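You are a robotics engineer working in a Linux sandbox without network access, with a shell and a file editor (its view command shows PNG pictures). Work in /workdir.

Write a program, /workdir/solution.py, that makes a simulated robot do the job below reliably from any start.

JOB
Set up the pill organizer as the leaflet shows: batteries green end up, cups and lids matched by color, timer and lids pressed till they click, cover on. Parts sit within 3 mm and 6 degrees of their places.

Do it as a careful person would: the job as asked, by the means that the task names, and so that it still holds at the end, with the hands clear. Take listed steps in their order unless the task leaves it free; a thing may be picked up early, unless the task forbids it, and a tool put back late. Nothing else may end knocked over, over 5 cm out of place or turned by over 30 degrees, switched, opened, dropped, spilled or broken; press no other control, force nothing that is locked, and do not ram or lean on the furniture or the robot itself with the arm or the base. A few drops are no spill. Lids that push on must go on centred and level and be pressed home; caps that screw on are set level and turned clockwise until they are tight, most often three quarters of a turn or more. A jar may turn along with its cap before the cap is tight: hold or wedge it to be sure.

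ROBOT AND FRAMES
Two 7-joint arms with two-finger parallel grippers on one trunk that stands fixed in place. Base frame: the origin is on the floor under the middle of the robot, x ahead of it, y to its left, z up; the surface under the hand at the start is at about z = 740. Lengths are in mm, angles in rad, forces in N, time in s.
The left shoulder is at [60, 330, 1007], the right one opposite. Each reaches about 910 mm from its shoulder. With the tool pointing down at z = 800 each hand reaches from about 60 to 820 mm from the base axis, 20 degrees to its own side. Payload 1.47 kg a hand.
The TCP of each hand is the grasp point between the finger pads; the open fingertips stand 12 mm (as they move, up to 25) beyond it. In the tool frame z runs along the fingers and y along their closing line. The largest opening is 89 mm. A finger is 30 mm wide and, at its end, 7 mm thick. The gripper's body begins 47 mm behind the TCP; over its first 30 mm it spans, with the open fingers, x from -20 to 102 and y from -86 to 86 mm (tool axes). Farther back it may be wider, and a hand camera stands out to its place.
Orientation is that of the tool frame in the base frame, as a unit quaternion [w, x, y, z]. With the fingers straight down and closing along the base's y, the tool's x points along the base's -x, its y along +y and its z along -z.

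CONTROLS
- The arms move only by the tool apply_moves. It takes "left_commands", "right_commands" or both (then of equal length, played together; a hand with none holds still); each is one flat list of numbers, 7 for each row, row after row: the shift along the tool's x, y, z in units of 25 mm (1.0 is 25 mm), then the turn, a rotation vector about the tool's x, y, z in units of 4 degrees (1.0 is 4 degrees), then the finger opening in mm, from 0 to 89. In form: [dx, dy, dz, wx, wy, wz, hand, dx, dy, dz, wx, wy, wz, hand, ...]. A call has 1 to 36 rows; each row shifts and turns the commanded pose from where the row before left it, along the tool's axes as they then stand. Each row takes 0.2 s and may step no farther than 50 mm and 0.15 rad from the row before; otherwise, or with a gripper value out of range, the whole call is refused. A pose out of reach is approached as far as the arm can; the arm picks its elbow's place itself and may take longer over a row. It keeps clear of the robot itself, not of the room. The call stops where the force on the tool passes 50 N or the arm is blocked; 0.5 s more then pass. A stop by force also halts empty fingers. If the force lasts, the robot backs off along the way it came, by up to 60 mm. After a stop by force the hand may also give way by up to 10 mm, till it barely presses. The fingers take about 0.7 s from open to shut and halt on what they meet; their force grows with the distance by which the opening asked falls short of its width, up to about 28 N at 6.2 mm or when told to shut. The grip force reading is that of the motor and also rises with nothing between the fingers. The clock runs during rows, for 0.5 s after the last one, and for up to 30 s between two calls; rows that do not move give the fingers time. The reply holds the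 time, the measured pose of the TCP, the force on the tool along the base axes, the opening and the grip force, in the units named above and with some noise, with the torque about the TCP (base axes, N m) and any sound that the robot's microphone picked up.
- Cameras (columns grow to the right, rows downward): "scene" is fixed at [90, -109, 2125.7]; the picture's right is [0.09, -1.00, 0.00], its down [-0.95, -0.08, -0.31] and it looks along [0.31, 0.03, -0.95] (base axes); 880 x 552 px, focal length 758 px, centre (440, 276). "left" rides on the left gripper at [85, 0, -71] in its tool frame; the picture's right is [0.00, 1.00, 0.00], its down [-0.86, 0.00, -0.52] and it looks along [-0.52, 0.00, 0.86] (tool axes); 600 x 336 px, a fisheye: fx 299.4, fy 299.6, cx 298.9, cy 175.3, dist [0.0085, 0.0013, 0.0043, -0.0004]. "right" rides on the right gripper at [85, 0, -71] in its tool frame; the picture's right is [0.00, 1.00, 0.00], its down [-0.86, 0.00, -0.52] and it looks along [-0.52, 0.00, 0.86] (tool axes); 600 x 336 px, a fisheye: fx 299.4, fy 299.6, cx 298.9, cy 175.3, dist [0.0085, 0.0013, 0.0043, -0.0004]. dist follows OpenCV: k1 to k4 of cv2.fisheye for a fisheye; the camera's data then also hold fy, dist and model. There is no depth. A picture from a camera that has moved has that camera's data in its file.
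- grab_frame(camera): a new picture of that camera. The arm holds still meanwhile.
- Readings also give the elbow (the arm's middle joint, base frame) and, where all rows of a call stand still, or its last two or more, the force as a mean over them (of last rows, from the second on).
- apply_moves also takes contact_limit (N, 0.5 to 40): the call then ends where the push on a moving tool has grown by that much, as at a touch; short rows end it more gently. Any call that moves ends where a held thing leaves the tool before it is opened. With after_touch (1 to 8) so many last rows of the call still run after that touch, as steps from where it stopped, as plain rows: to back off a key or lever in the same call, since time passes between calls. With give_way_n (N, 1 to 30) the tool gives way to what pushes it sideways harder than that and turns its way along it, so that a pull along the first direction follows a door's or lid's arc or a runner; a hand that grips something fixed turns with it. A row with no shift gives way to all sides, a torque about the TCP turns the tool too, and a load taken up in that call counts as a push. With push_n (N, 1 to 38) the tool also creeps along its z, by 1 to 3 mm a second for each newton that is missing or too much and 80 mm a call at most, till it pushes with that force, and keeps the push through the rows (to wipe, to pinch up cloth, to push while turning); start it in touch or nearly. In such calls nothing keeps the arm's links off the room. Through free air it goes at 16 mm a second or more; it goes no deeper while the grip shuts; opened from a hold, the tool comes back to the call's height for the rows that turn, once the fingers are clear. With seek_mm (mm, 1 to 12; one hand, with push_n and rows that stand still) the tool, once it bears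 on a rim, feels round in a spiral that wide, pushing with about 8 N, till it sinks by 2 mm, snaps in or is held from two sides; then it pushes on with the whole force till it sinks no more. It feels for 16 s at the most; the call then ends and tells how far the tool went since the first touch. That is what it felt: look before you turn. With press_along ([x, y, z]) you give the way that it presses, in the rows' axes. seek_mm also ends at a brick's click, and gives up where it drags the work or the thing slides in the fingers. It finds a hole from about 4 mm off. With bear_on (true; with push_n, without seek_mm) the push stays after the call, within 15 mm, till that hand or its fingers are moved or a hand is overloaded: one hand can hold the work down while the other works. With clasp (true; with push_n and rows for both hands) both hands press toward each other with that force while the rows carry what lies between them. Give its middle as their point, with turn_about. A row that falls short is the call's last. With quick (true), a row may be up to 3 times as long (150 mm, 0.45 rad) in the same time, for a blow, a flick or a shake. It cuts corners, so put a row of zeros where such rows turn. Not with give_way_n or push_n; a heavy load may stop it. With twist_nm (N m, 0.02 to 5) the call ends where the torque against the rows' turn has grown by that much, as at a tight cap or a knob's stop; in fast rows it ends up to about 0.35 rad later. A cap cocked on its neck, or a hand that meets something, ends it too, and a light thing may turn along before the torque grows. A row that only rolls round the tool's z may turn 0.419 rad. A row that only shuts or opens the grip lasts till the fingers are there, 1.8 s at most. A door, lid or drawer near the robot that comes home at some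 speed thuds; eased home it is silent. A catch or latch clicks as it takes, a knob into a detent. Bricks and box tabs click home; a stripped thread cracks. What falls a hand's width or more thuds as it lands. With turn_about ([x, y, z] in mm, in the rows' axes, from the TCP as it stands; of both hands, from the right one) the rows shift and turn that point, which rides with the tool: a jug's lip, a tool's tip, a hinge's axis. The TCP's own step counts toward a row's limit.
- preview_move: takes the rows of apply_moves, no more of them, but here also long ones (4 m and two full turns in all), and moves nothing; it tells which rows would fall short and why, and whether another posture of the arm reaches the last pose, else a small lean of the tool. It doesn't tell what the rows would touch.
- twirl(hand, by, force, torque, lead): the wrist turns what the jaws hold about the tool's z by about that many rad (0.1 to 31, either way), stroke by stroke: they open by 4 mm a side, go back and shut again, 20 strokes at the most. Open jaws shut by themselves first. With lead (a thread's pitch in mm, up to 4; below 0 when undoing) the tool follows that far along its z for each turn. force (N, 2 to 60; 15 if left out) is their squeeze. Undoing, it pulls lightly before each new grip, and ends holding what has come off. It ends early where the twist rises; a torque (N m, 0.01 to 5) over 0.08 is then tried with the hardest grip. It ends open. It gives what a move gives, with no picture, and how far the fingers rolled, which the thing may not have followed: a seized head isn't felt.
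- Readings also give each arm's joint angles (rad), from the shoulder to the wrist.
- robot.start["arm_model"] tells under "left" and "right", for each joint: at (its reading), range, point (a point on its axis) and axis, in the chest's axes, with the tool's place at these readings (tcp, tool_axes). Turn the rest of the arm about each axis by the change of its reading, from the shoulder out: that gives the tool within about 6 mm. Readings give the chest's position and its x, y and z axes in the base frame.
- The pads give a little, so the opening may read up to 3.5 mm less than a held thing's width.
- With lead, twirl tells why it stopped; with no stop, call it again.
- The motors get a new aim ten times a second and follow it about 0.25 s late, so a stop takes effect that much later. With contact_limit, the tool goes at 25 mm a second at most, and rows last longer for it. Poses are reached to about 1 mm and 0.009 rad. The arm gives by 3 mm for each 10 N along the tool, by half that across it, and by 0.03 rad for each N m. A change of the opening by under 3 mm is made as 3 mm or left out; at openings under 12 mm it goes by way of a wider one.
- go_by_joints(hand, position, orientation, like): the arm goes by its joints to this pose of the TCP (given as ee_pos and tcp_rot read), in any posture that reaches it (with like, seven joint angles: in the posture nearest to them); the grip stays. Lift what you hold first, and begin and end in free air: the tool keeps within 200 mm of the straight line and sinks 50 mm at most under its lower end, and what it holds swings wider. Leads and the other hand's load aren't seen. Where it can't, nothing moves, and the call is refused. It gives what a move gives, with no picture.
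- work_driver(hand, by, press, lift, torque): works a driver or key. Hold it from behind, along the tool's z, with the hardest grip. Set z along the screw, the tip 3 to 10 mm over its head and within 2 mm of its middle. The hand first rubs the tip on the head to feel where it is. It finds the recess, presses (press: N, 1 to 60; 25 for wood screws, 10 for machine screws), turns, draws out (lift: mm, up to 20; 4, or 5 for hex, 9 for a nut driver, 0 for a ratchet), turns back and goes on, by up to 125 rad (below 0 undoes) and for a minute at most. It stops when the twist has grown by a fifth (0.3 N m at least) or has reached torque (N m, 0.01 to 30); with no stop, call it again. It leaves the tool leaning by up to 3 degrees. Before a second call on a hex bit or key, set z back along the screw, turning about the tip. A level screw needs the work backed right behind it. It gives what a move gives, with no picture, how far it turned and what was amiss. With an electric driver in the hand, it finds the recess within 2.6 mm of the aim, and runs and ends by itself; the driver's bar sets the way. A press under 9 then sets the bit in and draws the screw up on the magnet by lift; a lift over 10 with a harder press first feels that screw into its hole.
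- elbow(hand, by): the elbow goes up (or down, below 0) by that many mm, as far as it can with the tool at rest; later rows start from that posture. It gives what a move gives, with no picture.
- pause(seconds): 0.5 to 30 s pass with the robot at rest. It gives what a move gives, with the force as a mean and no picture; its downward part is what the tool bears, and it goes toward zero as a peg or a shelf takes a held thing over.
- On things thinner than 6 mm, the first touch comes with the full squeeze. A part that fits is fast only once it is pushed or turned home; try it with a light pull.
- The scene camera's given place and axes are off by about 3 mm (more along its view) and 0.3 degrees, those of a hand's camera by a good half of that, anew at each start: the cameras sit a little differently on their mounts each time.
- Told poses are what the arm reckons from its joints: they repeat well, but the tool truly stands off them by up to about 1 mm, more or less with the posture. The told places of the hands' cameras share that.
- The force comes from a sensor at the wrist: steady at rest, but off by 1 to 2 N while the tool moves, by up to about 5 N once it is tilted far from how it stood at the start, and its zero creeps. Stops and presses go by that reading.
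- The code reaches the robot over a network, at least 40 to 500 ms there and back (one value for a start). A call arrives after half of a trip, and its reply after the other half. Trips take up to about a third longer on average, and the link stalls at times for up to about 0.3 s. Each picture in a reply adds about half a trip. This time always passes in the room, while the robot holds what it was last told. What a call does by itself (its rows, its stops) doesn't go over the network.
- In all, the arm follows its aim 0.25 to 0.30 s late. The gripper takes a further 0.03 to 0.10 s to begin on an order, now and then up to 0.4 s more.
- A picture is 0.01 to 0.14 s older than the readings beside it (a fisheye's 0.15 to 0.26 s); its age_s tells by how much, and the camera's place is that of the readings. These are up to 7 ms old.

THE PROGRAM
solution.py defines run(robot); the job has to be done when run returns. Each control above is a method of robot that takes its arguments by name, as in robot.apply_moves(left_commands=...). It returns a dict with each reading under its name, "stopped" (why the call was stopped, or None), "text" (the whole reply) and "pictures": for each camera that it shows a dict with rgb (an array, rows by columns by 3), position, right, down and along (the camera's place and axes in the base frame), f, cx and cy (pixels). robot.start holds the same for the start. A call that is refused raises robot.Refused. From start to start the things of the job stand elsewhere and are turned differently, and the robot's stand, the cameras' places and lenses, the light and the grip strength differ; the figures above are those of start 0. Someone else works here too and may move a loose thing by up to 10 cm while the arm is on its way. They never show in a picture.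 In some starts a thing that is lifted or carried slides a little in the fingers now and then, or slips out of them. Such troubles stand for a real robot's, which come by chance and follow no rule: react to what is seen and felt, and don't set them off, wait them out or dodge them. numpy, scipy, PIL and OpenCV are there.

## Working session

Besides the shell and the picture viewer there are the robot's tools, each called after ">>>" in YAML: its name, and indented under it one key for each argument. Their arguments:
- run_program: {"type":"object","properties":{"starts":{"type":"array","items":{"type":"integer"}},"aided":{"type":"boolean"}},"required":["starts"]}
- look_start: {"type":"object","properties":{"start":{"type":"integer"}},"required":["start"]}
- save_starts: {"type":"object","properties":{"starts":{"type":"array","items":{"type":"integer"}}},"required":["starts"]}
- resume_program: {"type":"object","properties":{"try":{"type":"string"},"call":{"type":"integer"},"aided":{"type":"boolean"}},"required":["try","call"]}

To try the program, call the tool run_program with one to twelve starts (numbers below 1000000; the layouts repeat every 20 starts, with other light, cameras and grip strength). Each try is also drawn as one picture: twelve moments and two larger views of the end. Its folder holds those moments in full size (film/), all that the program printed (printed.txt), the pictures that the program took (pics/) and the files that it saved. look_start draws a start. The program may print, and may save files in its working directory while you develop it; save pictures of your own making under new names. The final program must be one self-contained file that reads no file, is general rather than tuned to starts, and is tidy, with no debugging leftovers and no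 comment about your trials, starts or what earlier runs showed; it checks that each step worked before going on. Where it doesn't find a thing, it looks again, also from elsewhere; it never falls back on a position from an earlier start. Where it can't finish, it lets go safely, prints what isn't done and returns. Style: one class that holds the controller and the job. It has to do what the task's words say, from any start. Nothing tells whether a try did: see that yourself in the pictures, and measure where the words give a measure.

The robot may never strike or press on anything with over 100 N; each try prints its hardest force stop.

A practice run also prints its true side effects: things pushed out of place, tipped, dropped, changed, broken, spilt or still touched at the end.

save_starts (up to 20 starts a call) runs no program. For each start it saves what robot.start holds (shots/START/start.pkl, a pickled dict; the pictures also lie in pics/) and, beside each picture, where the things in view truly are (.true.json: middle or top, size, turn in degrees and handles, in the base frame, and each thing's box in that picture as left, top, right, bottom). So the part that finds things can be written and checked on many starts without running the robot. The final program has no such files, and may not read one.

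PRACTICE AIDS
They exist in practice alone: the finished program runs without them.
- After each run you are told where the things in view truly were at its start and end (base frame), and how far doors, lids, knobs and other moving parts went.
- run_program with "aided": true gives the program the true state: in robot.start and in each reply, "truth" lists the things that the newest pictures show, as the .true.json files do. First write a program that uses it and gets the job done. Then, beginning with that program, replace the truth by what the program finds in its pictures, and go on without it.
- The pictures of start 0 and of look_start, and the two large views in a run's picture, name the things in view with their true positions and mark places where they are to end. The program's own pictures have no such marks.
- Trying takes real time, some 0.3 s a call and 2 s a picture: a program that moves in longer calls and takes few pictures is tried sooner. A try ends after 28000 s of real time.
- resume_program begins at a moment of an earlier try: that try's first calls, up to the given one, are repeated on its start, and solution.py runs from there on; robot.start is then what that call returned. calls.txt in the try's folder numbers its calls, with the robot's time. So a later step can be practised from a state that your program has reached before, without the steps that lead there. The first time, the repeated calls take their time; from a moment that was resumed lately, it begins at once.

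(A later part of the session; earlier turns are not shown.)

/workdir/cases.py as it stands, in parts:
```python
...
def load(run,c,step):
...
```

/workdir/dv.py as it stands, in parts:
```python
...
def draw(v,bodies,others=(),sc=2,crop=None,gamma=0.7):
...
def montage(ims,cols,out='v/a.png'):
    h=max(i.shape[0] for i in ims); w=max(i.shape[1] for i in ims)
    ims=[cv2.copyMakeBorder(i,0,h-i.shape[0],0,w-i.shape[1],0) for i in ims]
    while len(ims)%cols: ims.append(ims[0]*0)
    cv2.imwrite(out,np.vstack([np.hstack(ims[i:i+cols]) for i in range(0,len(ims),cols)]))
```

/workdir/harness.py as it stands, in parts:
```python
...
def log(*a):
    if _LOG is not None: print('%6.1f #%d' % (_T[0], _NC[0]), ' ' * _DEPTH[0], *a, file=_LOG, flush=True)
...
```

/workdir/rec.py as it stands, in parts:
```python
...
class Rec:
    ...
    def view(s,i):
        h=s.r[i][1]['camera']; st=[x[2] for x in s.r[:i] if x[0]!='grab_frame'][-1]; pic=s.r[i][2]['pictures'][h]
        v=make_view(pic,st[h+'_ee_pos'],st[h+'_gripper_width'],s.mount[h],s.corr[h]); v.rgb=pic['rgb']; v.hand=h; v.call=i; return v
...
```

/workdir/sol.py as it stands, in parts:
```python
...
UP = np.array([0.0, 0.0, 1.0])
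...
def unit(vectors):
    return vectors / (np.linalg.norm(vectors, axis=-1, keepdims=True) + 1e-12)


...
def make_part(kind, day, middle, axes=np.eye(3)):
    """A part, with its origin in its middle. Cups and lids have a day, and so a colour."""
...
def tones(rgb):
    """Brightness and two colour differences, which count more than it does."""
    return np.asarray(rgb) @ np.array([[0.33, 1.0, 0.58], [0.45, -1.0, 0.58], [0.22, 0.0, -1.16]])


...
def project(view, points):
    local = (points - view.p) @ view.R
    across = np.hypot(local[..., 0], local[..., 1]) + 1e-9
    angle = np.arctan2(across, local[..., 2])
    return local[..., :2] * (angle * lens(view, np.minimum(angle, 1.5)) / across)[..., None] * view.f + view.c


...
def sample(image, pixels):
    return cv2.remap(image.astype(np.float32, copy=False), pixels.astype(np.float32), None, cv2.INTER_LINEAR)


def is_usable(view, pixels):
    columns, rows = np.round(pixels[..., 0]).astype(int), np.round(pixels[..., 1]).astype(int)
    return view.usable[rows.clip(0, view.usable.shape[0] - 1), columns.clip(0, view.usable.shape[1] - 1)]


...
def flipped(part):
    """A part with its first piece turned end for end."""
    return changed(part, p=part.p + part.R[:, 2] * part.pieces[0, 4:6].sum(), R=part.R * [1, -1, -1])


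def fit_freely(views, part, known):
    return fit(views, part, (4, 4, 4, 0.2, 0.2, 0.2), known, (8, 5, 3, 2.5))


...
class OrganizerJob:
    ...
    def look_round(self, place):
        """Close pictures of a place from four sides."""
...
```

```bash
cd /workdir && python3 summ.py 017_start3 017_start4 017_start5 017_start8 017_start10 017_start11 | cut -c1-520
```

```text
== 017_start3

#38 bat0 l t0 h-0.0,0.4,39.9/.71 !!'it slipped out of the fingers')
#49 R bat0 | battery0[497.53 67.84 745.55] l84.5 s0.82/429 axis [-0.89 0.44 0.1 ] top 0.00 | battery0[678.96 157.51 765.25] l0.7 s0.77/125 axis [ 0. -0.01 1. ] top 0.00 | battery0[498.21 67.68 746.39] l90.0 s0.94/280 axis [-0.9 0.43 -0. ] top 0.00
#83 bat0 plan_rescue (right, [496.51 69.06 770.55 2.52 -0.44], 31.30, battery0[ 8.24 -0. 22 plan_put_down [502.27 211.82 767.43 0.35 1.13] !!'it had to be stood on a free spot first')
#94 R bat0
#121 bat0 l t0 h-0.1,-0.5,38.8/.78 h-0.2,-0.6,39.0/.70 y-44 L4(-0.0,0.0,-0.9) I.83/0.1
#136 bat1 l t10 h-5.5,-0.1,38.6/.76 !!'it slipped out of the fingers')
#147 R bat1 | battery1[730.21 -10.32 744.68] l89.0 s0.79/534 axis [-0.24 0.97 0.02] top 0.00 | battery1[ 545.88 -133.18 777.79] l21.6 s0.24/139 axis [-0.33 0.16 0.93] top 0.00 | battery1[728.3 -11.02 747.28] l87.3 s0.90/342 axis [-0.23 0.97 0.05] top 0.00
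#180 bat1 plan_rescue (left, [721.47 18.17 767.73 -1.34 0.96], 23.00, battery1[ 0.44 0. 36. plan_put_down [526.96 184.72 797.16 -0.3 -0.52] !!'it had to be stood on a free spot first')
#191 R bat1
#217 bat1 l t10 h-8.3,-0.2,41.6/.77 h-8.2,-0.2,41.3/.69 y-42 L4(-0.4,0.2,10.6) h-8.3,-0.1,41.3/.67 L4(-1.5,-0.2,0.1) I.83/0.5
#236 tim0 r t5 h-1.2,0.1,23.3/.80 !!'it slipped out of the fingers')
#247 R tim0 | timer0[ 450.22 -350.1 753.66] l172.2 s0.48/367 axis [-0.02 0.13 -0.99] top 0.94 | timer0[754.24 -8.68 769.18] l67.9 s0.41/394 axis [0.92 0.09 0.38] top 0.00 | timer0[ 448.1 -350.51 753.24] l174.4 s0.51/308 axis [ 0.04 0.09 -1. ] top 0.81 | timer0[ 455.4 -350.04 765.2 ] l132.1 s0.32/318 axis [-0.73 -0.15 -0.67] top 0.69
#281 tim0 plan_rescue (right, [ 450.17 -346.1 770.96 1.13 -0.61], 57.40, timer0[ 6.18 0.  plan_put_down [ 379.63 -456.23 770.97 -0.93 0.87] !!'it had to be stood on a free spot first')
#290 R tim0 | timer0[ 393.07 -465.62 765.12] l77.1 s0.65/274 axis [ 0.67 -0.71 0.22] top 0.08 | timer0[ 391.66 -451.57 770.91] l103.3 s0.39/269 axis [ 0.04 -0.97 -0.23] top 0.51 | timer0[ 388.21 -462.07 764.65] l90.9 s0.78/349 axis [-0.61 0.79 -0.02] top 0.19 | timer0[ 399.98 -465.49 782.98] l152.1 s0.25/352 axis [-0.46 0.1 -0.88] top 0.80
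#324 tim0 plan_rescue (right, [ 380.52 -452.02 774.93 -0.92 0.96], 57.40, timer0[-1.17 -0.  plan_put_down [ 384.4 -474.18 770.55 -0.42 -0.61] !!'it had to be stood on a free spot first')
#332 R tim0 | timer0[ 368.49 -478.53 742.11] l158.1 s0.60/270 axis [-0.24 -0.28 -0.93] top 0.71 | timer0[ 379.94 -465.77 761.41] l121.5 s0.47/269 axis [-0.58 -0.62 -0.52] top 0.64 | timer0[ 374.39 -469.78 752.94] l173.4 s0.50/325 axis [ 0.04 0.11 -0.99] top 0.83 | timer0[ 368.12 -484.57 764.74] l101.7 s0.34/353 axis [-0.78 0.59 -0.2 ] top 0.27 | timer0[ 374.41 -469.96 752.9 ] l173.9 s0.51/355 axis [ 0.05 0.09 -0.99] top 0.83 | timer0[ 369.13 -476.89 772.83] l142.8 s0.29/355 axis [-0.36 -0.48 -0.8 ] top 0.69
#375 tim0 plan_rescue (right, [ 376.33 -469.53 770.45 0.23 -0.44], 59.91, timer0[ 5.64 0.  plan_put_down [ 355.53 -453.27 768.02 -1.31 1.05] !!'it had to be stood on a free spot first')
#383 R tim0 | timer0[ 360.66 -465.13 764. ] l84.5 s0.71/267 axis [ 0.29 -0.95 0.1 ] top 0.22 | timer0[ 361.45 -464.37 765.36] l84.5 s0.68/267 axis [ 0.3 -0.95 0.1 ] top 0.22 | timer0[ 358.43 -461.87 763.98] l89.4 s0.80/349 axis [-0.27 0.96 0.01] top 0.16 | timer0[ 356.66 -456.37 768.01] l120.4 s0.25/345 axis [ 0.25 -0.83 -0.51] top 0.28
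#417 tim0 plan_rescue (left, [ 352.94 -441.96 774.26 -1.3 0.96], 57.40, timer0[ 3.43 -0.  !!'the left hand was stopped: stopped in row 32 (left hand): the force o
#419 R tim0 !!'the right hand was stopped: stopped in row 5 (right hand): the force 
== 017_start4

#39 cup4 r t0 !!'it is not where it was')
#41 R cup4 | cup4[469.74 140.36 755.53] l0.5 s0.98/392 axis [ 0. -0.01 1. ] top 1.02 | cup4[469.76 140.33 755.69] l0.3 s0.98/390 axis [ 0. -0.01 1. ] top 1.02 | cup4[469.78 139.84 755.03] l0.2 s0.91/263 axis [-0. -0. 1.] top 0.82
#72 cup4 r t0 h-0.1,-0.1,25.7/.81 h-0.1,-0.1,25.8/.76 y22 L4(0.2,0.4,-0.1) I.78/0.6
#88 cup3 l t10 h-3.3,0.2,25.3/.81 h-3.2,0.2,25.1/.70 y-52 L4(0.1,0.2,5.0) h-3.2,0.3,25.2/.59 L4(-0.6,0.3,0.2) I.53/0.8
#107 lid3 r t0 h0.8,0.0,22.1/.79 !!'it slipped out of the fingers')
#118 R lid3 | lid3[638.1 -56.76 774.34] l84.9 s0.70/193 axis [-0.71 -0.7 0.09] top 0.35 | lid3[640.76 -24.97 813.84] l75.1 s0.18/222 axis [0.97 0.04 0.26] top 0.07 | lid3[637.48 -56.8 774.13] l84.5 s0.44/142 axis [-0.59 -0.8 0.1 ] top 0.13 | lid3[638.14 -56.4 773.82] l99.0 s0.56/169 axis [-0.61 -0.77 -0.16] top -0.13
#161 lid3 plan_rescue (right, [637.29 -58.15 810.51 -0.84 -0.09], 25.99, lid3[ 2.79 -1.85 36.88] plan_put_down [ 437.06 -101.74 791.7 0.55 -0.61] !!'it had to be stood on a free spot first')
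#171 R lid3 | lid3[ 412.54 -115.77 759.74] l90.3 s0.96/350 axis [-0.53 0.85 -0.01] top 0.45 | lid3[ 419.16 -156.04 814.32] l74.3 s0.22/244 axis [-0.93 -0.23 0.27] top 0.02 | lid3[ 412.17 -116.03 759.69] l90.3 s0.93/228 axis [-0.53 0.85 -0. ] top 0.24
#202 lid3 plan_rescue (left, [ 406.04 -106.13 776.62 -1.02 0.79], 49.00, lid3[-3.74 -0. 20 plan_put_down [ 366.72 -119.85 770.22 -0.97 -0.44] !!'it had to be stood on a free spot first')
#211 R lid3 | lid3[ 363.54 -110.22 748.22] l1.0 s0.97/294 axis [-0.01 -0.01 1. ] top 1.13 | lid3[ 402.45 -188.2 831.57] l103.6 s0.16/164 axis [ 0.38 -0.9 -0.23] top 0.22 | lid3[ 362.86 -110.3 746.97] l0.3 s0.94/218 axis [-0. 0.01 1. ] top 0.83
#243 lid3 r t0 h0.7,0.0,22.3/.74 h0.7,-0.1,22.2/.74 y46 L4(0.5,0.3,1.5) L20(1.2,0.2,0.5)* I.76/0.5
#259 lid4 r t0 h0.1,0.0,22.3/.80 !!'it slipped out of the fingers')
#270 R lid4 | lid4[ 663.81 -181.16 750.63] l26.0 s0.82/300 axis [-0.05 0.44 0.9 ] top 0.03 | lid4[ 663.68 -179.48 753.43] l152.6 s0.79/244 axis [ 0.04 -0.46 -0.89] top 0.30 | lid4[ 663.7 -181.82 750.52] l25.8 s0.88/216 axis [-0.06 0.43 0.9 ] top 0.31
#305 lid4 plan_rescue (left, [ 661.9 -175.8 770.46 -1.26 0.61], 49.48, lid4[-6.29 -0. 19 plan_put_down [ 422.87 -113.51 768.96 -0.89 0.09] !!'it had to be stood on a free spot first')
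#314 R lid4 | lid4[ 420.71 -110.42 747.23] l178.0 s0.97/324 axis [ 0.03 0.01 -1. ] top 0.77 | lid4[ 420.73 -110.39 747.37] l178.0 s0.96/317 axis [ 0.03 0.01 -1. ] top 0.75 | lid4[ 420.28 -110.72 742.36] l0.5 s0.96/218 axis [-0.01 -0.01 1. ] top 0.18
#345 lid4 plan_rescue (left, [ 425.78 -116.04 766.12 -0.77 0.09], 49.07, lid4[-9.7 0. 23.  plan_put_down [ 424.85 -115.93 770.76 -0.89 0.09] !!'it had to be stood on a free spot first')
#355 R lid4 | lid4[ 421.66 -110.69 747.11] l176.4 s0.97/282 axis [ 0.04 -0.05 -1. ] top 0.79 | lid4[455.15 -7.69 832.98] l102.3 s0.09/205 axis [ 0.83 0.52 -0.21] top 0.24 | lid4[ 421.31 -110.91 742.32] l0.5 s0.96/220 axis [-0.01 -0. 1. ] top 0.18
#387 lid4 plan_rescue (right, [ 415.09 -115.4 766.08 0.63 -0.09], 49.01, lid4[ 9.72 0. 2 plan_put_down [398.66 -99.32 770.94 0.6 -0.09] !!'it had to be stood on a free spot first')
#395 R lid4 | lid4[404.75 -94.51 747.26] l175.5 s0.94/266 axis [ 0.06 -0.05 -1. ] top 0.70 | lid4[ 437.34 -157.92 811.6 ] l105.6 s0.14/220 axis [ 0.82 -0.5 -0.27] top 0.06 | lid4[404.35 -94.43 742.37] l0.5 s0.96/220 axis [-0. -0.01 1. ] top 0.19
#428 lid4 plan_rescue (left, [ 408.96 -100.56 766.13 -0.92 0.09], 49.05, lid4[-9.71 -0. 23 plan_put_down [ 409.83 -100.95 770.87 -0.89 0.09] !!'it had to be stood on a free spot first')
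#438 R lid4 | lid4[405.64 -95.26 743.09] l0.9 s0.98/373 axis [-0.02 0. 1. ] top -0.12 | lid4[405.56 -95.33 747.08] l176.3 s0.96/316 axis [ 0.04 -0.05 -1. ] top 0.79 | lid4[405.22 -95.51 742.43] l0.5 s0.96/220 axis [-0. -0.01 1. ] top 0.23
#468 lid4 plan_rescue (right, [410.8 -90.29 766.19 0.75 0.09], 49.04, lid4[-9.68 -0. 23. ] plan_put_down [426.4 -90.82 770.92 0.58 0.09] !!'it had to be stood on a free spot first')
== 017_start5

#38 cup1 l t0 h0.1,-0.1,25.1/.83 !!'it slipped out of the fingers')
#49 R cup1 | cup1[530.59 -35.32 755.28] l2.6 s0.97/424 axis [-0. -0.05 1. ] top 1.31 | cup1[ 237.14 -753.52 772.91] l132.8 s0.52/103 axis [ 0.23 -0.69 -0.68] top 0.04 | cup1[529.57 -36.99 755.06] l0.6 s0.83/249 axis [0. 0.01 1. ] top 0.82
#80 cup1 l t0 h0.6,0.1,25.1/.82 h0.6,-0.0,25.4/.80 y-41 L4(0.1,0.0,0.2) I.76/0.2
#97 cup0 l t0 h-0.7,0.0,25.5/.81 !!'it slipped out of the fingers')
#108 R cup0 | cup0[ 467.15 -111.45 755.24] l1.5 s0.96/407 axis [-0.01 0.03 1. ] top 1.18 | cup0[ 466.32 -112.54 754.97] l0.9 s0.78/243 axis [0. 0.02 1. ] top 0.82
#139 cup0 l t5 h-1.2,0.0,25.2/.79 h-1.2,0.1,25.1/.74 y-26 L4(0.2,0.1,0.4) I.78/0.4
#155 lid0 r t0 h-0.4,0.1,22.1/.79 !!'it slipped out of the fingers')
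#166 R lid0 | lid0[ 450.25 -205.58 746.54] l173.5 s0.97/269 axis [ 0.06 0.09 -0.99] top 0.75 | lid0[ 462.43 -250.46 812.49] l82.0 s0.25/227 axis [-0.94 -0.3 0.14] top 0.01 | lid0[ 450.01 -206.41 742.68] l1.2 s0.87/218 axis [-0.01 -0.01 1. ] top 0.25
#197 lid0 plan_rescue (right, [ 455.55 -201.19 766.44 0.76 0.09], 49.00, lid0[-9.66 -0. 2 plan_put_down [ 412.02 -182.04 771.17 0.4 0.09] !!'it had to be stood on a free spot first')
#205 R lid0 | lid0[ 404.89 -183.18 746.78] l173.3 s0.97/304 axis [ 0.09 0.08 -0.99] top 0.83 | lid0[ 412.65 -221.01 806.69] l78.7 s0.07/310 axis [-0.97 -0.17 0.2 ] top 0.00 | lid0[ 404.81 -184.22 742.65] l0.9 s0.89/218 axis [-0.02 -0. 1. ] top 0.14
#236 lid0 plan_rescue (right, [ 411.04 -179.82 766.41 0.61 0.09], 49.04, lid0[-9.67 0. 2 plan_put_down [ 412.03 -182.04 771.06 0.4 0.09] !!'it had to be stood on a free spot first')
#244 R lid0 | lid0[ 407.52 -183.27 747.27] l173.5 s0.97/279 axis [ 0.08 0.08 -0.99] top 0.87 | lid0[ 440.82 -267.64 824.46] l89.2 s0.08/192 axis [ 0.98 -0.2 0.01] top 0.11 | lid0[ 407.28 -184.26 742.74] l0.7 s0.88/218 axis [-0.01 -0.01 1. ] top 0.10
#275 lid0 plan_rescue (left, [ 407.96 -191.9 766.5 -1.48 0.09], 49.08, lid0[-9.71 -0. 23 plan_put_down [ 424.23 -221.4 770.88 -0.99 0.09] !!'it had to be stood on a free spot first')
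#284 R lid0 | lid0[ 419.99 -214.28 747.08] l173.7 s0.97/247 axis [ 0.07 0.08 -0.99] top 0.67 | lid0[ 947.66 -289.23 789.5 ] l149.5 s0.47/88 axis [ 0.02 0.51 -0.86] top 0.00 | lid0[ 419.68 -215.29 742.68] l1.2 s0.88/218 axis [-0.02 -0.01 1. ] top 0.14
#316 lid0 plan_rescue (right, [ 426.02 -211.07 766.44 0.59 0.09], 49.00, lid0[-9.66 0. 2 plan_put_down [ 412.02 -182.04 771.16 0.4 0.09] !!'it had to be stood on a free spot first')
#324 R lid0 | lid0[ 404.82 -184.31 746.86] l173.4 s0.98/317 axis [ 0.09 0.07 -0.99] top 0.84 | lid0[ 404.7 -185.3 742.69] l0.8 s0.90/218 axis [-0.01 -0.01 1. ] top 0.14
#355 lid0 plan_rescue (right, [ 397.46 -187.85 766.45 0.34 -0.09], 49.04, lid0[ 9.72 -0. 2 plan_put_down [ 397.81 -202.71 771.02 0.36 -0.09] !!'it had to be stood on a free spot first')
== 017_start8

#39 cup6 l t20 h-6.4,0.2,24.0/.83 h-6.5,0.2,24.2/.77 y-33 L4(0.9,0.0,6.2) h-6.5,0.1,24.1/.57 L4(-0.1,0.5,1.0) I.76/0.8
#58 cup5 l t10 h-4.0,0.2,24.4/.78 h-4.0,0.2,24.4/.39 y-31 L4(0.1,-0.2,5.2) h-4.0,0.2,24.4/.62 L4(-0.7,0.3,0.4) I.76/0.6
#76 lid5 r t5 h-0.5,0.1,23.2/.75 !!'it slipped out of the fingers')
#88 R lid5 | lid5[ 596.93 -165.3 746.92] l176.8 s0.86/260 axis [ 0.01 0.06 -1. ] top 0.57 | lid5[ 596.93 -165.25 747.1 ] l177.0 s0.85/259 axis [ 0.02 0.05 -1. ] top 0.57 | lid5[ 597.58 -165.39 741.83] l1.2 s0.86/218 axis [-0.02 -0.01 1. ] top 0.47
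#119 lid5 plan_rescue (right, [ 604.89 -167.56 765.59 -0.29 0.09], 49.08, lid5[-9.66 -0. 2 plan_put_down [ 637.54 -243.88 771.14 0.15 0.09] !!'it had to be stood on a free spot first')
#128 R lid5 | lid5[ 630.63 -245.09 745.99] l178.0 s0.93/238 axis [-0.01 0.03 -1. ] top 0.58 | lid5[ 630.53 -244.91 746.36] l178.5 s0.91/237 axis [-0.01 0.02 -1. ] top 0.58 | lid5[ 630.89 -244.82 741.97] l1.1 s0.87/220 axis [-0.01 -0.01 1. ] top 0.28
#159 lid5 plan_rescue (right, [ 636.39 -250.14 765.73 -0.76 0.09], 49.15, lid5[-9.7 -0. 23. plan_put_down [ 622.57 -243.84 770.76 0.15 0.09] !!'it had to be stood on a free spot first')
#169 R lid5 | lid5[ 614.73 -244.75 746.65] l177.4 s0.91/200 axis [ 0.02 0.04 -1. ] top 0.52 | lid5[ 614.63 -244.55 747.04] l177.6 s0.90/198 axis [ 0.02 0.04 -1. ] top 0.51 | lid5[ 615.22 -244.93 741.75] l1.2 s0.88/218 axis [-0.02 -0. 1. ] top 0.41
#200 lid5 plan_rescue (right, [ 607.68 -246.47 765.51 0.2 -0.09], 49.03, lid5[ 9.74 0. 2 !!'the fingers did not close on it')
#205 R lid5 | lid5[ 621.6 -192.3 746.94] l176.3 s0.88/200 axis [ 0.02 0.06 -1. ] top 0.49 | lid5[ 621.49 -192.09 747.38] l176.9 s0.87/198 axis [ 0.02 0.05 -1. ] top 0.48 | lid5[ 622.2 -192.8 741.86] l1.6 s0.86/218 axis [-0.03 0. 1. ] top 0.41
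#236 lid5 plan_rescue (right, [ 629.4 -195.28 765.62 -0.33 0.09], 49.04, lid5[-9.65 -0. 2 plan_put_down [ 622.49 -228.65 771.3 0.18 0.09] !!'it had to be stood on a free spot first')
#245 R lid5 | lid5[ 615.37 -230.66 746.04] l177.7 s0.89/225 axis [ 0.01 0.04 -1. ] top 0.66 | lid5[ 615.31 -230.68 746.06] l175.9 s0.89/224 axis [ 0.05 0.06 -1. ] top 0.66 | lid5[ 615.52 -230.45 741.95] l1.4 s0.87/219 axis [-0.02 0. 1. ] top 0.39
#276 lid5 plan_rescue (right, [ 607.86 -229.66 765.71 -0.1 -0.09], 49.00, lid5[ 9.75 0. 2 plan_put_down [ 667.35 -260.87 771.25 0.11 -0.09] !!'it had to be stood on a free spot first')
== 017_start10

#38 cup6 r t10 h-3.5,0.0,23.7/.81 !!'it slipped out of the fingers')
#48 R cup6 | cup6[ 621.03 -131.89 776.02] l66.4 s0.94/355 axis [0.5 0.76 0.4 ] top 0.51 | cup6[ 621.05 -131.85 776.04] l66.1 s0.93/354 axis [0.5 0.76 0.41] top 0.52 | cup6[ 621.36 -132.35 775.95] l68.2 s0.94/262 axis [0.51 0.78 0.37] top 0.47
#83 cup6 plan_rescue (right, [ 626.64 -124.34 789.66 0.99 -0.26], 47.00, cup6[-5.72 0. 1 plan_put_down [650.5 -6.41 769.28 0.15 0.96] !!'it had to be stood on a free spot first')
#92 R cup6 | cup6[658.49 -3.79 753.78] l3.1 s0.95/440 axis [-0.04 0.03 1. ] top 1.16 | cup6[658.32 -3.84 754.35] l3.1 s0.92/440 axis [-0.05 0.01 1. ] top 1.17 | cup6[658.56 -4.48 754.12] l3.7 s0.77/264 axis [-0. -0.06 1. ] top 0.86
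#126 cup6 r t5 h-0.8,-0.0,24.4/.81 h-1.0,0.0,24.8/.81 y13 L4(0.2,-0.1,0.2) I.78/0.4
#142 cup5 r t0 h0.2,-0.0,25.0/.80 !!'it slipped out of the fingers')
#152 R cup5 | cup5[575.21 -78.5 770.97] l16.5 s0.90/385 axis [0.14 0.25 0.96] top 1.12 | cup5[575.21 -78.5 770.94] l16.4 s0.90/385 axis [0.14 0.25 0.96] top 1.12 | cup5[575.19 -79.13 772.48] l15.6 s0.77/259 axis [0.14 0.23 0.96] top 0.82
#183 cup5 plan_rescue (right, [581.21 -74.27 792.97 0.67 0.09], 49.53, cup5[-9.5 -0. 19.74] plan_put_down [511.76 -3.73 776.88 0.63 0.35] !!'it had to be stood on a free spot first')
#192 R cup5 | cup5[510.22 -3.71 754.46] l2.4 s0.91/461 axis [-0. -0.04 1. ] top 1.22 | cup5[510.16 -3.74 755. ] l8.4 s0.90/461 axis [-0.02 -0.15 0.99] top 1.30 | cup5[510.74 -3.99 754.75] l0.3 s0.83/262 axis [0. 0. 1.] top 0.82
#223 cup5 r t0 h-0.3,-0.1,26.1/.81 h-0.4,-0.1,26.2/.62 y10 L4(-0.2,-0.4,-0.0) I.76/0.2
#239 lid5 r t0 h-0.8,0.1,23.0/.80 !!'it slipped out of the fingers')
#249 R lid5 | lid5[ 593.56 -340.97 745.22] l174.0 s0.92/201 axis [-0.06 0.08 -0.99] top 0.51 | lid5[ 593.4 -336.01 750.58] l172.2 s0.65/200 axis [-0.05 0.13 -0.99] top 0.27 | lid5[ 592.93 -341.44 742.17] l1.4 s0.85/213 axis [-0.02 0. 1. ] top 0.27
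#280 lid5 plan_rescue (right, [ 585.26 -340.8 765.92 -0.08 -0.09], 49.00, lid5[ 9.74 0. 2 plan_put_down [ 502.3 -320.17 771.23 0.02 -0.09] !!'it had to be stood on a free spot first')
#288 R lid5 | lid5[ 509.56 -320.46 745.53] l173.7 s0.92/207 axis [-0.02 0.11 -0.99] top 0.44 | lid5[ 509.62 -320.17 746.01] l174.1 s0.92/207 axis [-0.02 0.1 -0.99] top 0.44 | lid5[ 509.35 -320.58 742.06] l0.9 s0.88/216 axis [-0.01 -0.01 1. ] top 0.38
#319 lid5 plan_rescue (right, [ 516.69 -322.68 765.82 -0.28 0.09], 49.08, lid5[-9.68 -0. 2 plan_put_down [ 517.63 -319.83 771.01 0.02 0.09] !!'it had to be stood on a free spot first')
#327 R lid5 | lid5[ 511.68 -319.95 745.19] l173.4 s0.85/279 axis [-0.02 0.11 -0.99] top 0.36 | lid5[ 512.19 -319.54 747.25] l86.4 s0.49/296 axis [-0.26 0.96 0.06] top 0.29 | lid5[ 511.28 -319.84 742.17] l1.2 s0.88/218 axis [-0.02 -0.01 1. ] top 0.25
#358 lid5 plan_rescue (right, [ 503.89 -321.99 765.93 0.28 -0.09], 49.06, lid5[ 9.74 0. 2 plan_put_down [ 487.31 -334.91 771.16 -0.01 -0.09] !!'it had to be stood on a free spot first')
#366 R lid5 | lid5[ 494.61 -334.63 744.92] l173.2 s0.87/247 axis [ 0.04 0.11 -0.99] top 0.57 | lid5[ 494.63 -334.59 745.17] l174.0 s0.87/254 axis [ 0.03 0.1 -0.99] top 0.58 | lid5[ 494.61 -334.56 742.21] l1.3 s0.88/218 axis [-0.02 -0. 1. ] top 0.42
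#397 lid5 plan_rescue (right, [ 487.09 -332.91 765.97 -0.22 -0.09], 49.06, lid5[ 9.74 -0. 2 plan_put_down [ 472.32 -305.46 771.17 0.06 -0.09] !!'it had to be stood on a free spot first')
#405 R lid5 | lid5[ 479.41 -304.78 746.27] l174.1 s0.88/238 axis [ 0.02 0.1 -0.99] top 0.50 | lid5[ 479.43 -304.8 746.26] l174.1 s0.88/237 axis [ 0.01 0.1 -0.99] top 0.49 | lid5[ 479.29 -305.06 741.97] l1.3 s0.88/218 axis [-0.02 -0. 1. ] top 0.27
#436 lid5 plan_rescue (right, [ 485.26 -309.8 765.73 -0.67 0.09], 49.11, lid5[-9.67 0. 2 plan_put_down [ 487.62 -319.82 771.12 0.02 0.09] !!'it had to be stood on a free spot first')
== 017_start11

#39 bat0 l t0 h-0.5,0.4,38.6/.78 !!'it slipped out of the fingers')
#50 R bat0 | battery0[605.54 193.11 746.81] l89.2 s0.88/308 axis [-0.93 -0.37 0.01] top 0.00 | battery0[954.49 -58.93 745.68] l51.1 s0.53/148 axis [-0.63 -0.45 0.63] top 0.00 | battery0[605.7 193.8 746.83] l90.9 s0.92/217 axis [-0.93 -0.37 -0.02] top 0.00
#82 bat0 !!'no hand can get at it')
#82 R bat0 | battery0[585.91 203.99 750.58] l115.0 s0.74/169 axis [ 0.34 -0.84 -0.42] top 0.00 | battery0[572.82 170.58 812.16] l24.4 s0.20/459 axis [-0.05 -0.41 0.91] top 0.00 | battery0[605.92 193.6 746.83] l90.3 s0.88/250 axis [-0.93 -0.37 -0. ] top 0.00
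#114 bat0 !!'no hand can get at it')
#114 R bat0 | battery0[605.51 193.31 746.27] l90.0 s0.86/322 axis [-0.94 -0.35 -0. ] top 0.00 | battery0[603.57 247.08 845.29] l30.8 s0.27/216 axis [-0.51 -0.04 0.86] top 0.00 | battery0[606. 193.76 746.76] l91.1 s0.87/255 axis [-0.93 -0.37 -0.02] top 0.00
#144 bat0 !!'no hand can get at it')
#144 R bat0 | battery0[605.62 193.17 746.75] l89.6 s0.89/377 axis [-0.94 -0.35 0.01] top 0.00 | battery0[958.74 -76.73 739.57] l48.8 s0.48/148 axis [-0.61 -0.44 0.66] top 0.00 | battery0[605.94 193.81 746.8 ] l91.2 s0.87/250 axis [-0.93 -0.37 -0.02] top 0.00
#174 bat0 !!'no hand can get at it')
#174 R bat0 | battery0[582.8 202.41 750.98] l115.1 s0.58/130 axis [ 0.49 -0.76 -0.42] top 0.00 | battery0[604.44 229.41 827.04] l9.0 s0.20/334 axis [-0. 0.16 0.99] top 0.00 | battery0[605.87 193.87 746.53] l91.0 s0.90/256 axis [-0.93 -0.38 -0.02] top 0.00
#205 bat0 !!'no hand can get at it')
```

```bash
cd /workdir && cat > t22.py <<'E'
from rec import *
import sys
def crops(run,lo,hi,c,h=45,sc=3):
    R=Rec(run); return [draw(R.view(i),[],sc=sc,crop=(c,h)) for i in [p for p in R.pics if lo<p<=hi][-4:]]
ims=crops('017_start4',314,345,(420.5,-110.5,747))+crops('017_start8',88,119,(597,-165,747))+crops('017_start3',290,324,(388,-462,764))+crops('017_start3',247,281,(448,-350,757))
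montage(ims,4)
E
python3 t22.py
```

```text
(no output)
```

View /workdir/v/a.png

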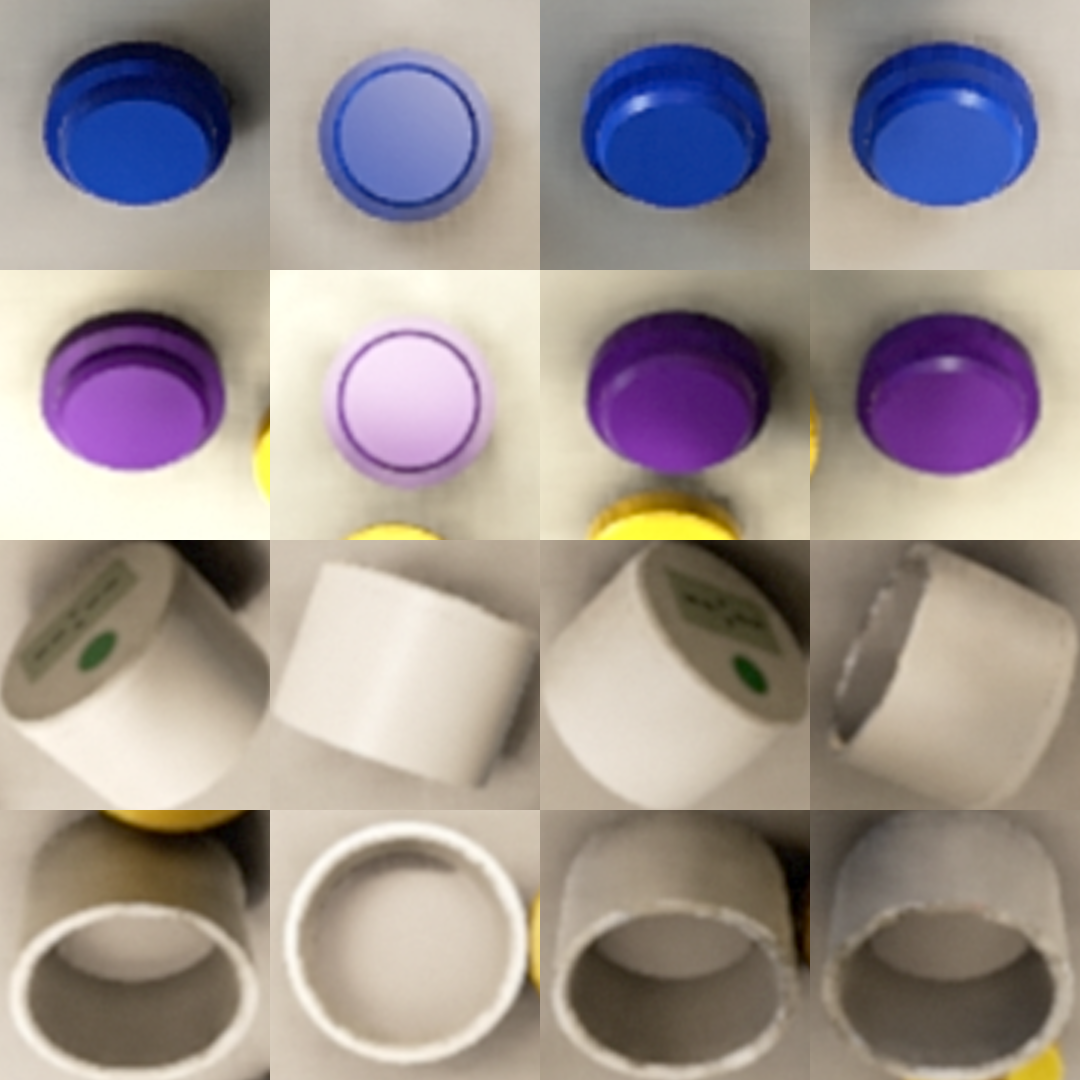

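```bash
cd /workdir && cat > t22.py <<'E'
from rec import *
def crops(run,lo,hi,c,h=130,sc=1.2):
    R=Rec(run); return [draw(R.view(i),[],sc=sc,crop=(c,h)) for i in [p for p in R.pics if lo<p<=hi][-4:]]
ims=crops('017_start11',50,82,(605,193,747))
montage(ims,4)
E
python3 t22.py; grep -n '#41[5-9]\|#42[0-9]' runs/017_start3/log.txt | cut -c1-260 | tail -30; ls runs/017_start3 runs/017_start3/film
```

```text
886:1120.7 #415     pic 125 right
887:1126.3 #416     . apply r 24  [372.8, -451.0, 874.0] w 2.8 F [0.5, -0.7, 0.1] j [-0.  -0.2 -0.2  2.5 -0.4  1.  -0.8] 
888:1126.3 #417     pic 126 right
889:1126.3 #417    < look_round (view, view, view, view)
890:1126.3 #417    pose [4] timer0[ 358.43 -461.87  763.98] l89.4 s0.80/349 axis [-0.27  0.96  0.01] top 0.16
891:1126.3 #417    pose [4] timer0[ 356.66 -456.37  768.01] l120.4 s0.25/345 axis [ 0.25 -0.83 -0.51] top 0.28
892:1126.3 #417   < hunt (timer0[ 358.43 -461.87  763.98] l89.4 s0.80/349, (view, view, view, view))
893:1126.3 #417   in_seat False
894:1126.3 #417  > fit_part ((timer, 0))
895:1126.3 #417   > rescue (timer0[ 358.43 -461.87  763.98] l89.4 s0.80/349)
896:1126.3 #417    > plan_rescue (timer0[ 358.43 -461.87  763.98] l89.4 s0.80/349)
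897:1126.3 #417    < plan_rescue (left, [ 352.94 -441.96  774.26   -1.3     0.96], 57.40, timer0[ 3.43 -0.   22.81] l145.6 s0.80/349)
898:1135.0 #418    . apply r 17  [340.4, -420.2, 980.0] w 2.8 F [0.1, -0.3, 0.7] j [-0.1 -0.6 -0.1  2.6 -0.1  1.2 -0.2] 
899:1142.4 #419    . apply l 33  [369.6, -408.1, 895.7] w 57.5 F [0.6, -0.7, -0.8] j [ 0.7  1.   0.5  1.2 -1.8 -0.   1.2] ['stops so far: 1, the hardest at 52 N', 'stopped in row 32 (left hand): the force on the tool passed its limit ']
900:1142.4 #419   !  rescue RuntimeError('the left hand was stopped: stopped in row 32 (left hand): the force on the tool passed its limit at 52 N (the readings are from after the stop) (hand on the other arm); the commanded pose is now the measured one')
901:1142.4 #419  !  fit_part RuntimeError('the left hand was stopped: stopped in row 32 (left hand): the force on the tool passed its limit at 52 N (the readings are from after the stop) (hand on the other arm); the commanded pose is now the measured one')
902:1142.4 #419  TROUBLE the left hand was stopped: stopped in row 32 (left hand): the force on the tool passed its limit at 52 N (the readings are from after the stop) (hand on the other arm); the commanded pose is now the measured one
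903:1142.4 #419  > recover ((timer, 0), 4)
904:1142.4 #419   > clear_hands ()
905:1143.6 #420    . apply l 3  [369.9, -404.4, 896.5] w 57.5 F [1.2, -0.6, 0.2] j [ 0.7  1.   0.5  1.3 -1.6  0.   1.1] ['stops so far: 1, the hardest at 52 N']
906:1145.2 #421    . apply l 5  [369.9, -407.7, 895.5] w 57.5 F [1.0, -0.5, 0.3] j [ 0.7  1.   0.5  1.2 -1.8 -0.   1.3] ['stops so far: 1, the hardest at 52 N']
907:1146.4 #422    . apply r 3  [340.7, -434.7, 983.0] w 2.8 F [1.2, -4.0, 1.0] j [-0.2 -0.6 -0.2  2.5 -0.1  1.2 -0.2] ['stops so far: 1, the hardest at 52 N']
908:1146.4 #422   > survey (4)
909:1147.9 #423    . apply r 7  [350.3, -435.8, 995.3] w 2.8 F [0.5, 0.2, 0.7] j [-0.2 -0.6 -0.2  2.5 -0.1  1.2 -0.2] ['stops so far: 2, the hardest at 53 N', 'stopped in row 5 (right hand): the force on the tool passed its limit ']
910:1147.9 #423   !  survey RuntimeError('the right hand was stopped: stopped in row 5 (right hand): the force on the tool passed its limit at 53 N (the readings are from after the stop) (hand on the other arm); the commanded pose is now the measured one')
911:1147.9 #423  !  recover RuntimeError('the right hand was stopped: stopped in row 5 (right hand): the force on the tool passed its limit at 53 N (the readings are from after the stop) (hand on the other arm); the commanded pose is now the measured one')
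912:1147.9 #423  TROUBLE the right hand was stopped: stopped in row 5 (right hand): the force on the tool passed its limit at 53 N (the readings are from after the stop) (hand on the other arm); the commanded pose is now the measured one
runs/017_start3:
calls.txt
film
film.png
log.txt
pics
printed.txt
record.pkl
solution.py

runs/017_start3/film:
00_0s.png
01_38s.png
02_66s.png
03_113s.png
04_150s.png
05_254s.png
06_322s.png
07_486s.png
08_608s.png
09_860s.png
10_1009s.png
11_1148s.png
```

View /workdir/v/a.png

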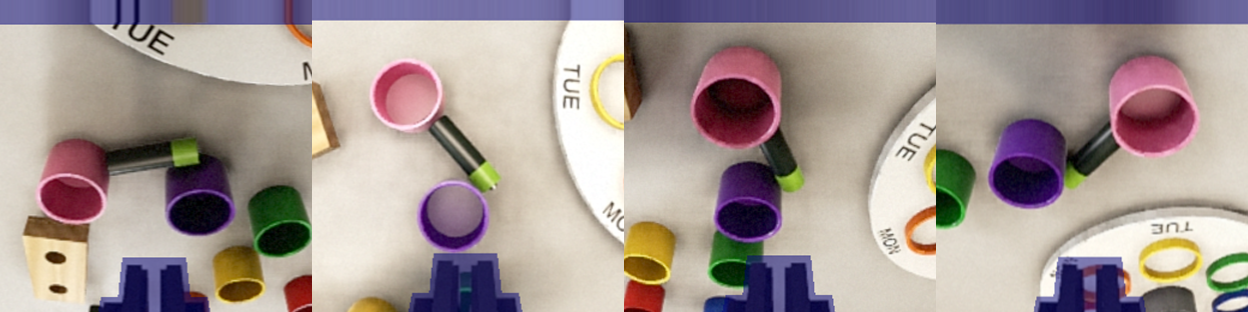

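```bash
cd /workdir && cat > t23.py <<'E'
from rec import *
import glob,os,sys
from multiprocessing import Pool
def job(run):
    R=Rec(run); out=[]
    for m in re.finditer(r'#(\d+)\s+< look_round.*?\n.*?pose \[4\] (cup|lid|timer)(\d)\[(.*?)\].*? s(\S+)/\d+ axis \[(.*?)\] top (\S+)',R.log):
        call=int(m[1]); vs=[R.view(i) for i in [p for p in R.pics if p<=call][-4:]]
        ax=unit(np.array(m[6].split(),float)); part=make_part(m[2],int(m[3]),np.array(m[4].split(),float),Rotation.align_vectors([ax],[UP])[0].as_matrix())
        out.append((run,call,vs,part))
    return out
if __name__=='__main__':
    runs=[os.path.basename(r) for r in sorted(glob.glob('runs/01[3-7]_*')) if os.path.exists(r+'/record.pkl') and not r.startswith(('runs/014','runs/015','runs/016'))]
    cs=sum(Pool(6).map(job,runs),[]); pickle.dump(cs,open('/tmp/tops.pkl','wb')); print(len(cs))
E
python3 t23.py; nproc; cat > t24.py <<'E'
from dv import *
cs=pickle.load(open('/tmp/tops.pkl','rb'))
def ends(views,part):
    radius = {"cup": 17.3, "lid": 12.0, "timer": 20.0}[part.kind]
    turns = np.arange(300)
    disc = radius * np.sqrt(turns / 300)[:, None] * np.stack([np.cos(2.4 * turns), np.sin(2.4 * turns), 0 * turns], 1)
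    out=[]
    for view, (side, z) in itertools.product(views, ((1, part.pieces[:, 5].max()), (-1, part.pieces[:, 4].min()))):
        pixels = project(view, part.p + (disc + z * UP) @ part.R.T)
        facing = side * part.R[:, 2] @ unit(view.p - part.p)
        pixels = pixels[is_usable(view, pixels)]
        if facing > 0.25 and len(pixels) > 100:
            t=view.tones
            image = t[...,1]/(t[...,0]+0.08) if part.kind == "timer" else np.log(view.tones[..., 0].clip(0) + 0.08)
            out.append('%s%.1f:%.2f'%('T' if side>0 else 'B',facing,np.ptp(np.percentile(sample(image, pixels[None]), (3, 97)))))
    return ' '.join(out)
for run,call,vs,part in cs:
    f=fit_freely(vs,flipped(part),[]); p=fit_freely(vs,part,[])
    print(run[4:],call,part.kind,'z%.0f'%p.p[2],p.R[:,2],'%.2f'%p.score,ends(vs,p),'| %.2f'%f.score,ends(vs,f) if part.kind=='lid' else '')
E
python3 t24.py
```

```text
47
2
start1 77 cup z755 [-0.   -0.01  1.  ] 0.96 T0.8:1.22 T1.0:1.44 T0.8:1.05 T0.8:1.00 | 0.96 
start1 118 cup z755 [0.01 0.01 1.  ] 0.86 T0.8:0.92 T1.0:1.07 T0.8:0.96 T0.8:0.94 | 0.86 
start1 177 cup z772 [0.76 0.65 0.  ] 0.88 T0.5:1.09 | 0.88 
start1 221 cup z755 [0.01 0.01 1.  ] 0.87 T0.8:1.18 T1.0:1.13 T0.8:1.33 T0.8:1.29 | 0.86 
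start1 279 lid z745 [-0.21  0.03  0.98] 0.60 T0.7:0.09 T1.0:0.07 T0.6:0.38 T0.8:0.39 | 0.61 B0.7:0.09 B1.0:0.08 B0.6:0.38 B0.7:0.23
start1 318 lid z747 [ 0.15 -0.22 -0.96] 0.74 B0.6:0.15 B1.0:0.07 B0.7:0.14 B0.9:0.31 | 0.74 T0.7:0.16 T1.0:0.06 T0.7:0.19 T0.8:0.32
start1 360 lid z747 [-0.01 -0.01  1.  ] 0.93 T0.8:1.07 T1.0:0.87 T0.8:1.18 T0.8:1.17 | 0.92 B0.8:1.08 B1.0:0.90 B0.7:1.18 B0.7:1.21
start10 83 cup z776 [0.51 0.77 0.38] 0.95 T0.4:0.67 T0.7:1.55 T0.9:1.81 | 0.95 
start10 126 cup z754 [ 0.02 -0.09  1.  ] 0.76 T0.8:1.50 T1.0:0.60 T0.9:1.05 T0.7:1.31 | 0.77 
start10 183 cup z772 [0.14 0.24 0.96] 0.74 T0.6:1.58 T0.8:1.20 T1.0:0.82 T0.9:2.25 | 0.75 
start10 223 cup z755 [0. 0. 1.] 0.83 T0.8:1.08 T1.0:1.32 T0.8:1.27 T0.8:1.36 | 0.83 
start10 280 lid z742 [-0.02  0.    1.  ] 0.83 T0.8:0.60 T1.0:0.21 T0.8:0.41 T0.8:0.24 | 0.82 B0.8:0.19 B1.0:0.21 B0.7:0.15 B0.8:0.20
start10 319 lid z742 [-0.02 -0.    1.  ] 0.87 T0.8:0.82 T1.0:0.23 T0.8:0.35 T0.8:0.40 | 0.86 B0.8:0.31 B1.0:0.24 B0.7:0.32 B0.8:0.40
start10 358 lid z742 [-0.02 -0.01  1.  ] 0.88 T0.8:0.82 T1.0:0.22 T0.8:0.29 T0.8:0.32 | 0.87 B0.8:0.31 B1.0:0.23 B0.8:0.27 B0.8:0.31
start10 397 lid z742 [-0.02 -0.    1.  ] 0.88 T0.8:0.81 T1.0:0.23 T0.8:0.41 T0.8:0.42 | 0.86 B0.8:0.29 B1.0:0.23 B0.7:0.29 B0.8:0.41
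start10 436 lid z742 [-0.02 -0.    1.  ] 0.88 T0.8:0.62 T1.0:0.23 T0.8:0.34 T0.8:0.28 | 0.87 B0.8:0.29 B1.0:0.24 B0.7:0.17 B0.8:0.27
start12 76 cup z755 [-0.01 -0.01  1.  ] 0.90 T0.8:1.15 T1.0:0.98 T0.8:1.47 T0.8:1.25 | 0.90 
start12 149 lid z747 [ 0. -0.  1.] 0.91 T0.8:0.74 T1.0:0.27 T0.9:0.47 T0.8:0.59 | 0.84 B0.5:0.65 B1.0:0.29 B0.8:0.47 B0.9:0.58
start12 213 lid z750 [ 0.   -0.3  -0.95] 0.57 B0.5:0.08 B1.0:0.07 B0.8:0.07 B0.9:0.08 | 0.41 T0.8:0.80 T1.0:0.06 T0.9:0.32 T0.7:0.05
start12 257 lid z746 [-0.01 -0.03  1.  ] 0.70 T0.8:1.15 T1.0:1.05 T0.9:1.37 T0.8:1.22 | 0.67 B0.8:1.12 B1.0:1.03 B0.8:1.47 B0.8:1.19
start3 281 timer z753 [ 0.07  0.07 -1.  ] 0.54 B0.8:0.08 B1.0:0.08 B0.7:0.06 B0.7:0.06 | 0.41 
start3 324 timer z765 [-0.6   0.8  -0.01] 0.77 B0.5:0.31 B0.5:0.28 T0.3:0.04 | 0.69 
start3 366 timer z753 [ 0.03  0.11 -0.99] 0.49 B0.8:0.12 B1.0:0.09 B0.8:0.09 B0.7:0.05 | 0.40 
start3 375 timer z753 [ 0.05  0.1  -0.99] 0.51 B0.9:0.12 B1.0:0.07 B0.8:0.08 B0.7:0.06 | 0.43 
start3 417 timer z764 [-0.26  0.96  0.02] 0.73 B0.5:0.34 B0.5:0.28 T0.4:0.05 | 0.76 
start4 72 cup z755 [-0. -0.  1.] 0.91 T0.8:1.07 T1.0:1.27 T0.8:1.01 T0.8:1.24 | 0.91 
start4 151 lid z776 [-0.66 -0.73  0.18] 0.33 T0.6:0.93 | 0.63 B0.4:0.58 T0.3:1.32
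start4 161 lid z774 [-0.63 -0.76 -0.16] 0.54 B0.3:1.16 B0.4:0.90 | 0.61 B0.3:0.58 T0.3:0.88
start4 202 lid z760 [-0.53  0.85 -0.01] 0.92 B0.7:0.13 T0.6:1.31 | 0.50 T0.6:0.09 B0.7:1.33
start4 243 lid z747 [-0.  0.  1.] 0.93 T0.8:1.17 T0.8:1.19 T1.0:0.76 T0.8:1.00 | 0.92 B0.8:1.15 B0.7:1.20 B1.0:0.76 B0.8:0.99
start4 305 lid z751 [-0.06  0.42  0.9 ] 0.83 T0.4:0.92 T0.9:0.12 T0.8:0.34 T1.0:0.74 | 0.91 B0.4:0.11 B0.9:0.12 B0.8:0.22 B1.0:0.80
start4 345 lid z742 [-0.01 -0.01  1.  ] 0.96 T0.8:0.51 T1.0:0.27 T0.8:0.23 T0.8:0.23 | 0.96 B0.8:0.11 B1.0:0.27 B0.8:0.04 B0.8:0.14
start4 387 lid z742 [-0.01 -0.    1.  ] 0.96 T0.8:0.55 T1.0:0.27 T0.8:0.23 T0.8:0.27 | 0.96 B0.8:0.12 B1.0:0.27 B0.8:0.04 B0.8:0.16
start4 428 lid z742 [-0.   -0.01  1.  ] 0.96 T0.8:0.51 T1.0:0.28 T0.8:0.27 T0.8:0.20 | 0.96 B0.8:0.11 B1.0:0.29 B0.8:0.10 B0.8:0.16
start4 468 lid z742 [-0.   -0.01  1.  ] 0.96 T0.8:0.59 T1.0:0.28 T0.8:0.28 T0.8:0.23 | 0.96 B0.8:0.10 B1.0:0.28 B0.8:0.06 B0.8:0.16
start5 80 cup z755 [0.   0.01 1.  ] 0.80 T0.8:1.27 T1.0:0.93 T0.8:1.17 T0.8:1.23 | 0.80 
start5 139 cup z755 [0.   0.01 1.  ] 0.74 T0.8:1.04 T1.0:1.21 T0.8:0.90 T0.8:1.06 | 0.74 
start5 197 lid z743 [-0.02 -0.01  1.  ] 0.87 T0.8:0.60 T1.0:0.19 T0.8:0.15 T0.8:0.44 | 0.85 B0.8:0.22 B1.0:0.20 B0.8:0.06 B0.8:0.20
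start5 236 lid z743 [-0.02 -0.01  1.  ] 0.89 T0.8:0.54 T0.8:0.10 T1.0:0.24 T0.8:0.31 | 0.88 B0.8:0.22 B0.8:0.10 B1.0:0.25 B0.8:0.20
start5 275 lid z743 [-0.01 -0.01  1.  ] 0.88 T0.8:0.50 T1.0:0.23 T0.8:0.10 T0.8:0.34 | 0.87 B0.8:0.21 B1.0:0.23 B0.8:0.05 B0.8:0.19
start5 316 lid z743 [-0.02 -0.01  1.  ] 0.88 T0.8:0.47 T1.0:0.21 T0.8:0.14 T0.8:0.37 | 0.87 B0.8:0.19 B1.0:0.21 B0.7:0.07 B0.8:0.21
start5 355 lid z743 [-0.01 -0.01  1.  ] 0.90 T0.8:0.50 T1.0:0.22 T0.8:0.12 T0.8:0.39 | 0.89 B0.8:0.19 B1.0:0.23 B0.8:0.08 B0.8:0.18
start8 119 lid z742 [-0.02 -0.    1.  ] 0.86 T0.8:0.63 T1.0:0.27 T0.8:0.43 T0.8:0.39 | 0.83 B0.8:0.29 B1.0:0.28 B0.8:0.50 B0.8:0.37
start8 159 lid z742 [-0.01 -0.01  1.  ] 0.87 T0.8:0.61 T1.0:0.37 T0.8:0.18 T0.8:0.26 | 0.86 B0.8:0.22 B1.0:0.37 B0.7:0.08 B0.8:0.28
start8 200 lid z742 [-0.02 -0.    1.  ] 0.87 T0.8:0.77 T0.8:0.42 T1.0:0.37 T0.8:0.18 | 0.86 B0.8:0.20 B0.8:0.24 B1.0:0.38 B0.8:0.14
start8 236 lid z742 [-0.03  0.    1.  ] 0.86 T0.8:0.64 T0.8:0.42 T1.0:0.33 T0.8:0.25 | 0.85 B0.8:0.16 B0.7:0.23 B1.0:0.34 B0.8:0.11
start8 276 lid z742 [-0.03  0.    1.  ] 0.87 T0.8:0.71 T0.8:0.41 T1.0:0.36 T0.8:0.23 | 0.86 B0.8:0.24 B0.7:0.24 B1.0:0.37 B0.8:0.10
```

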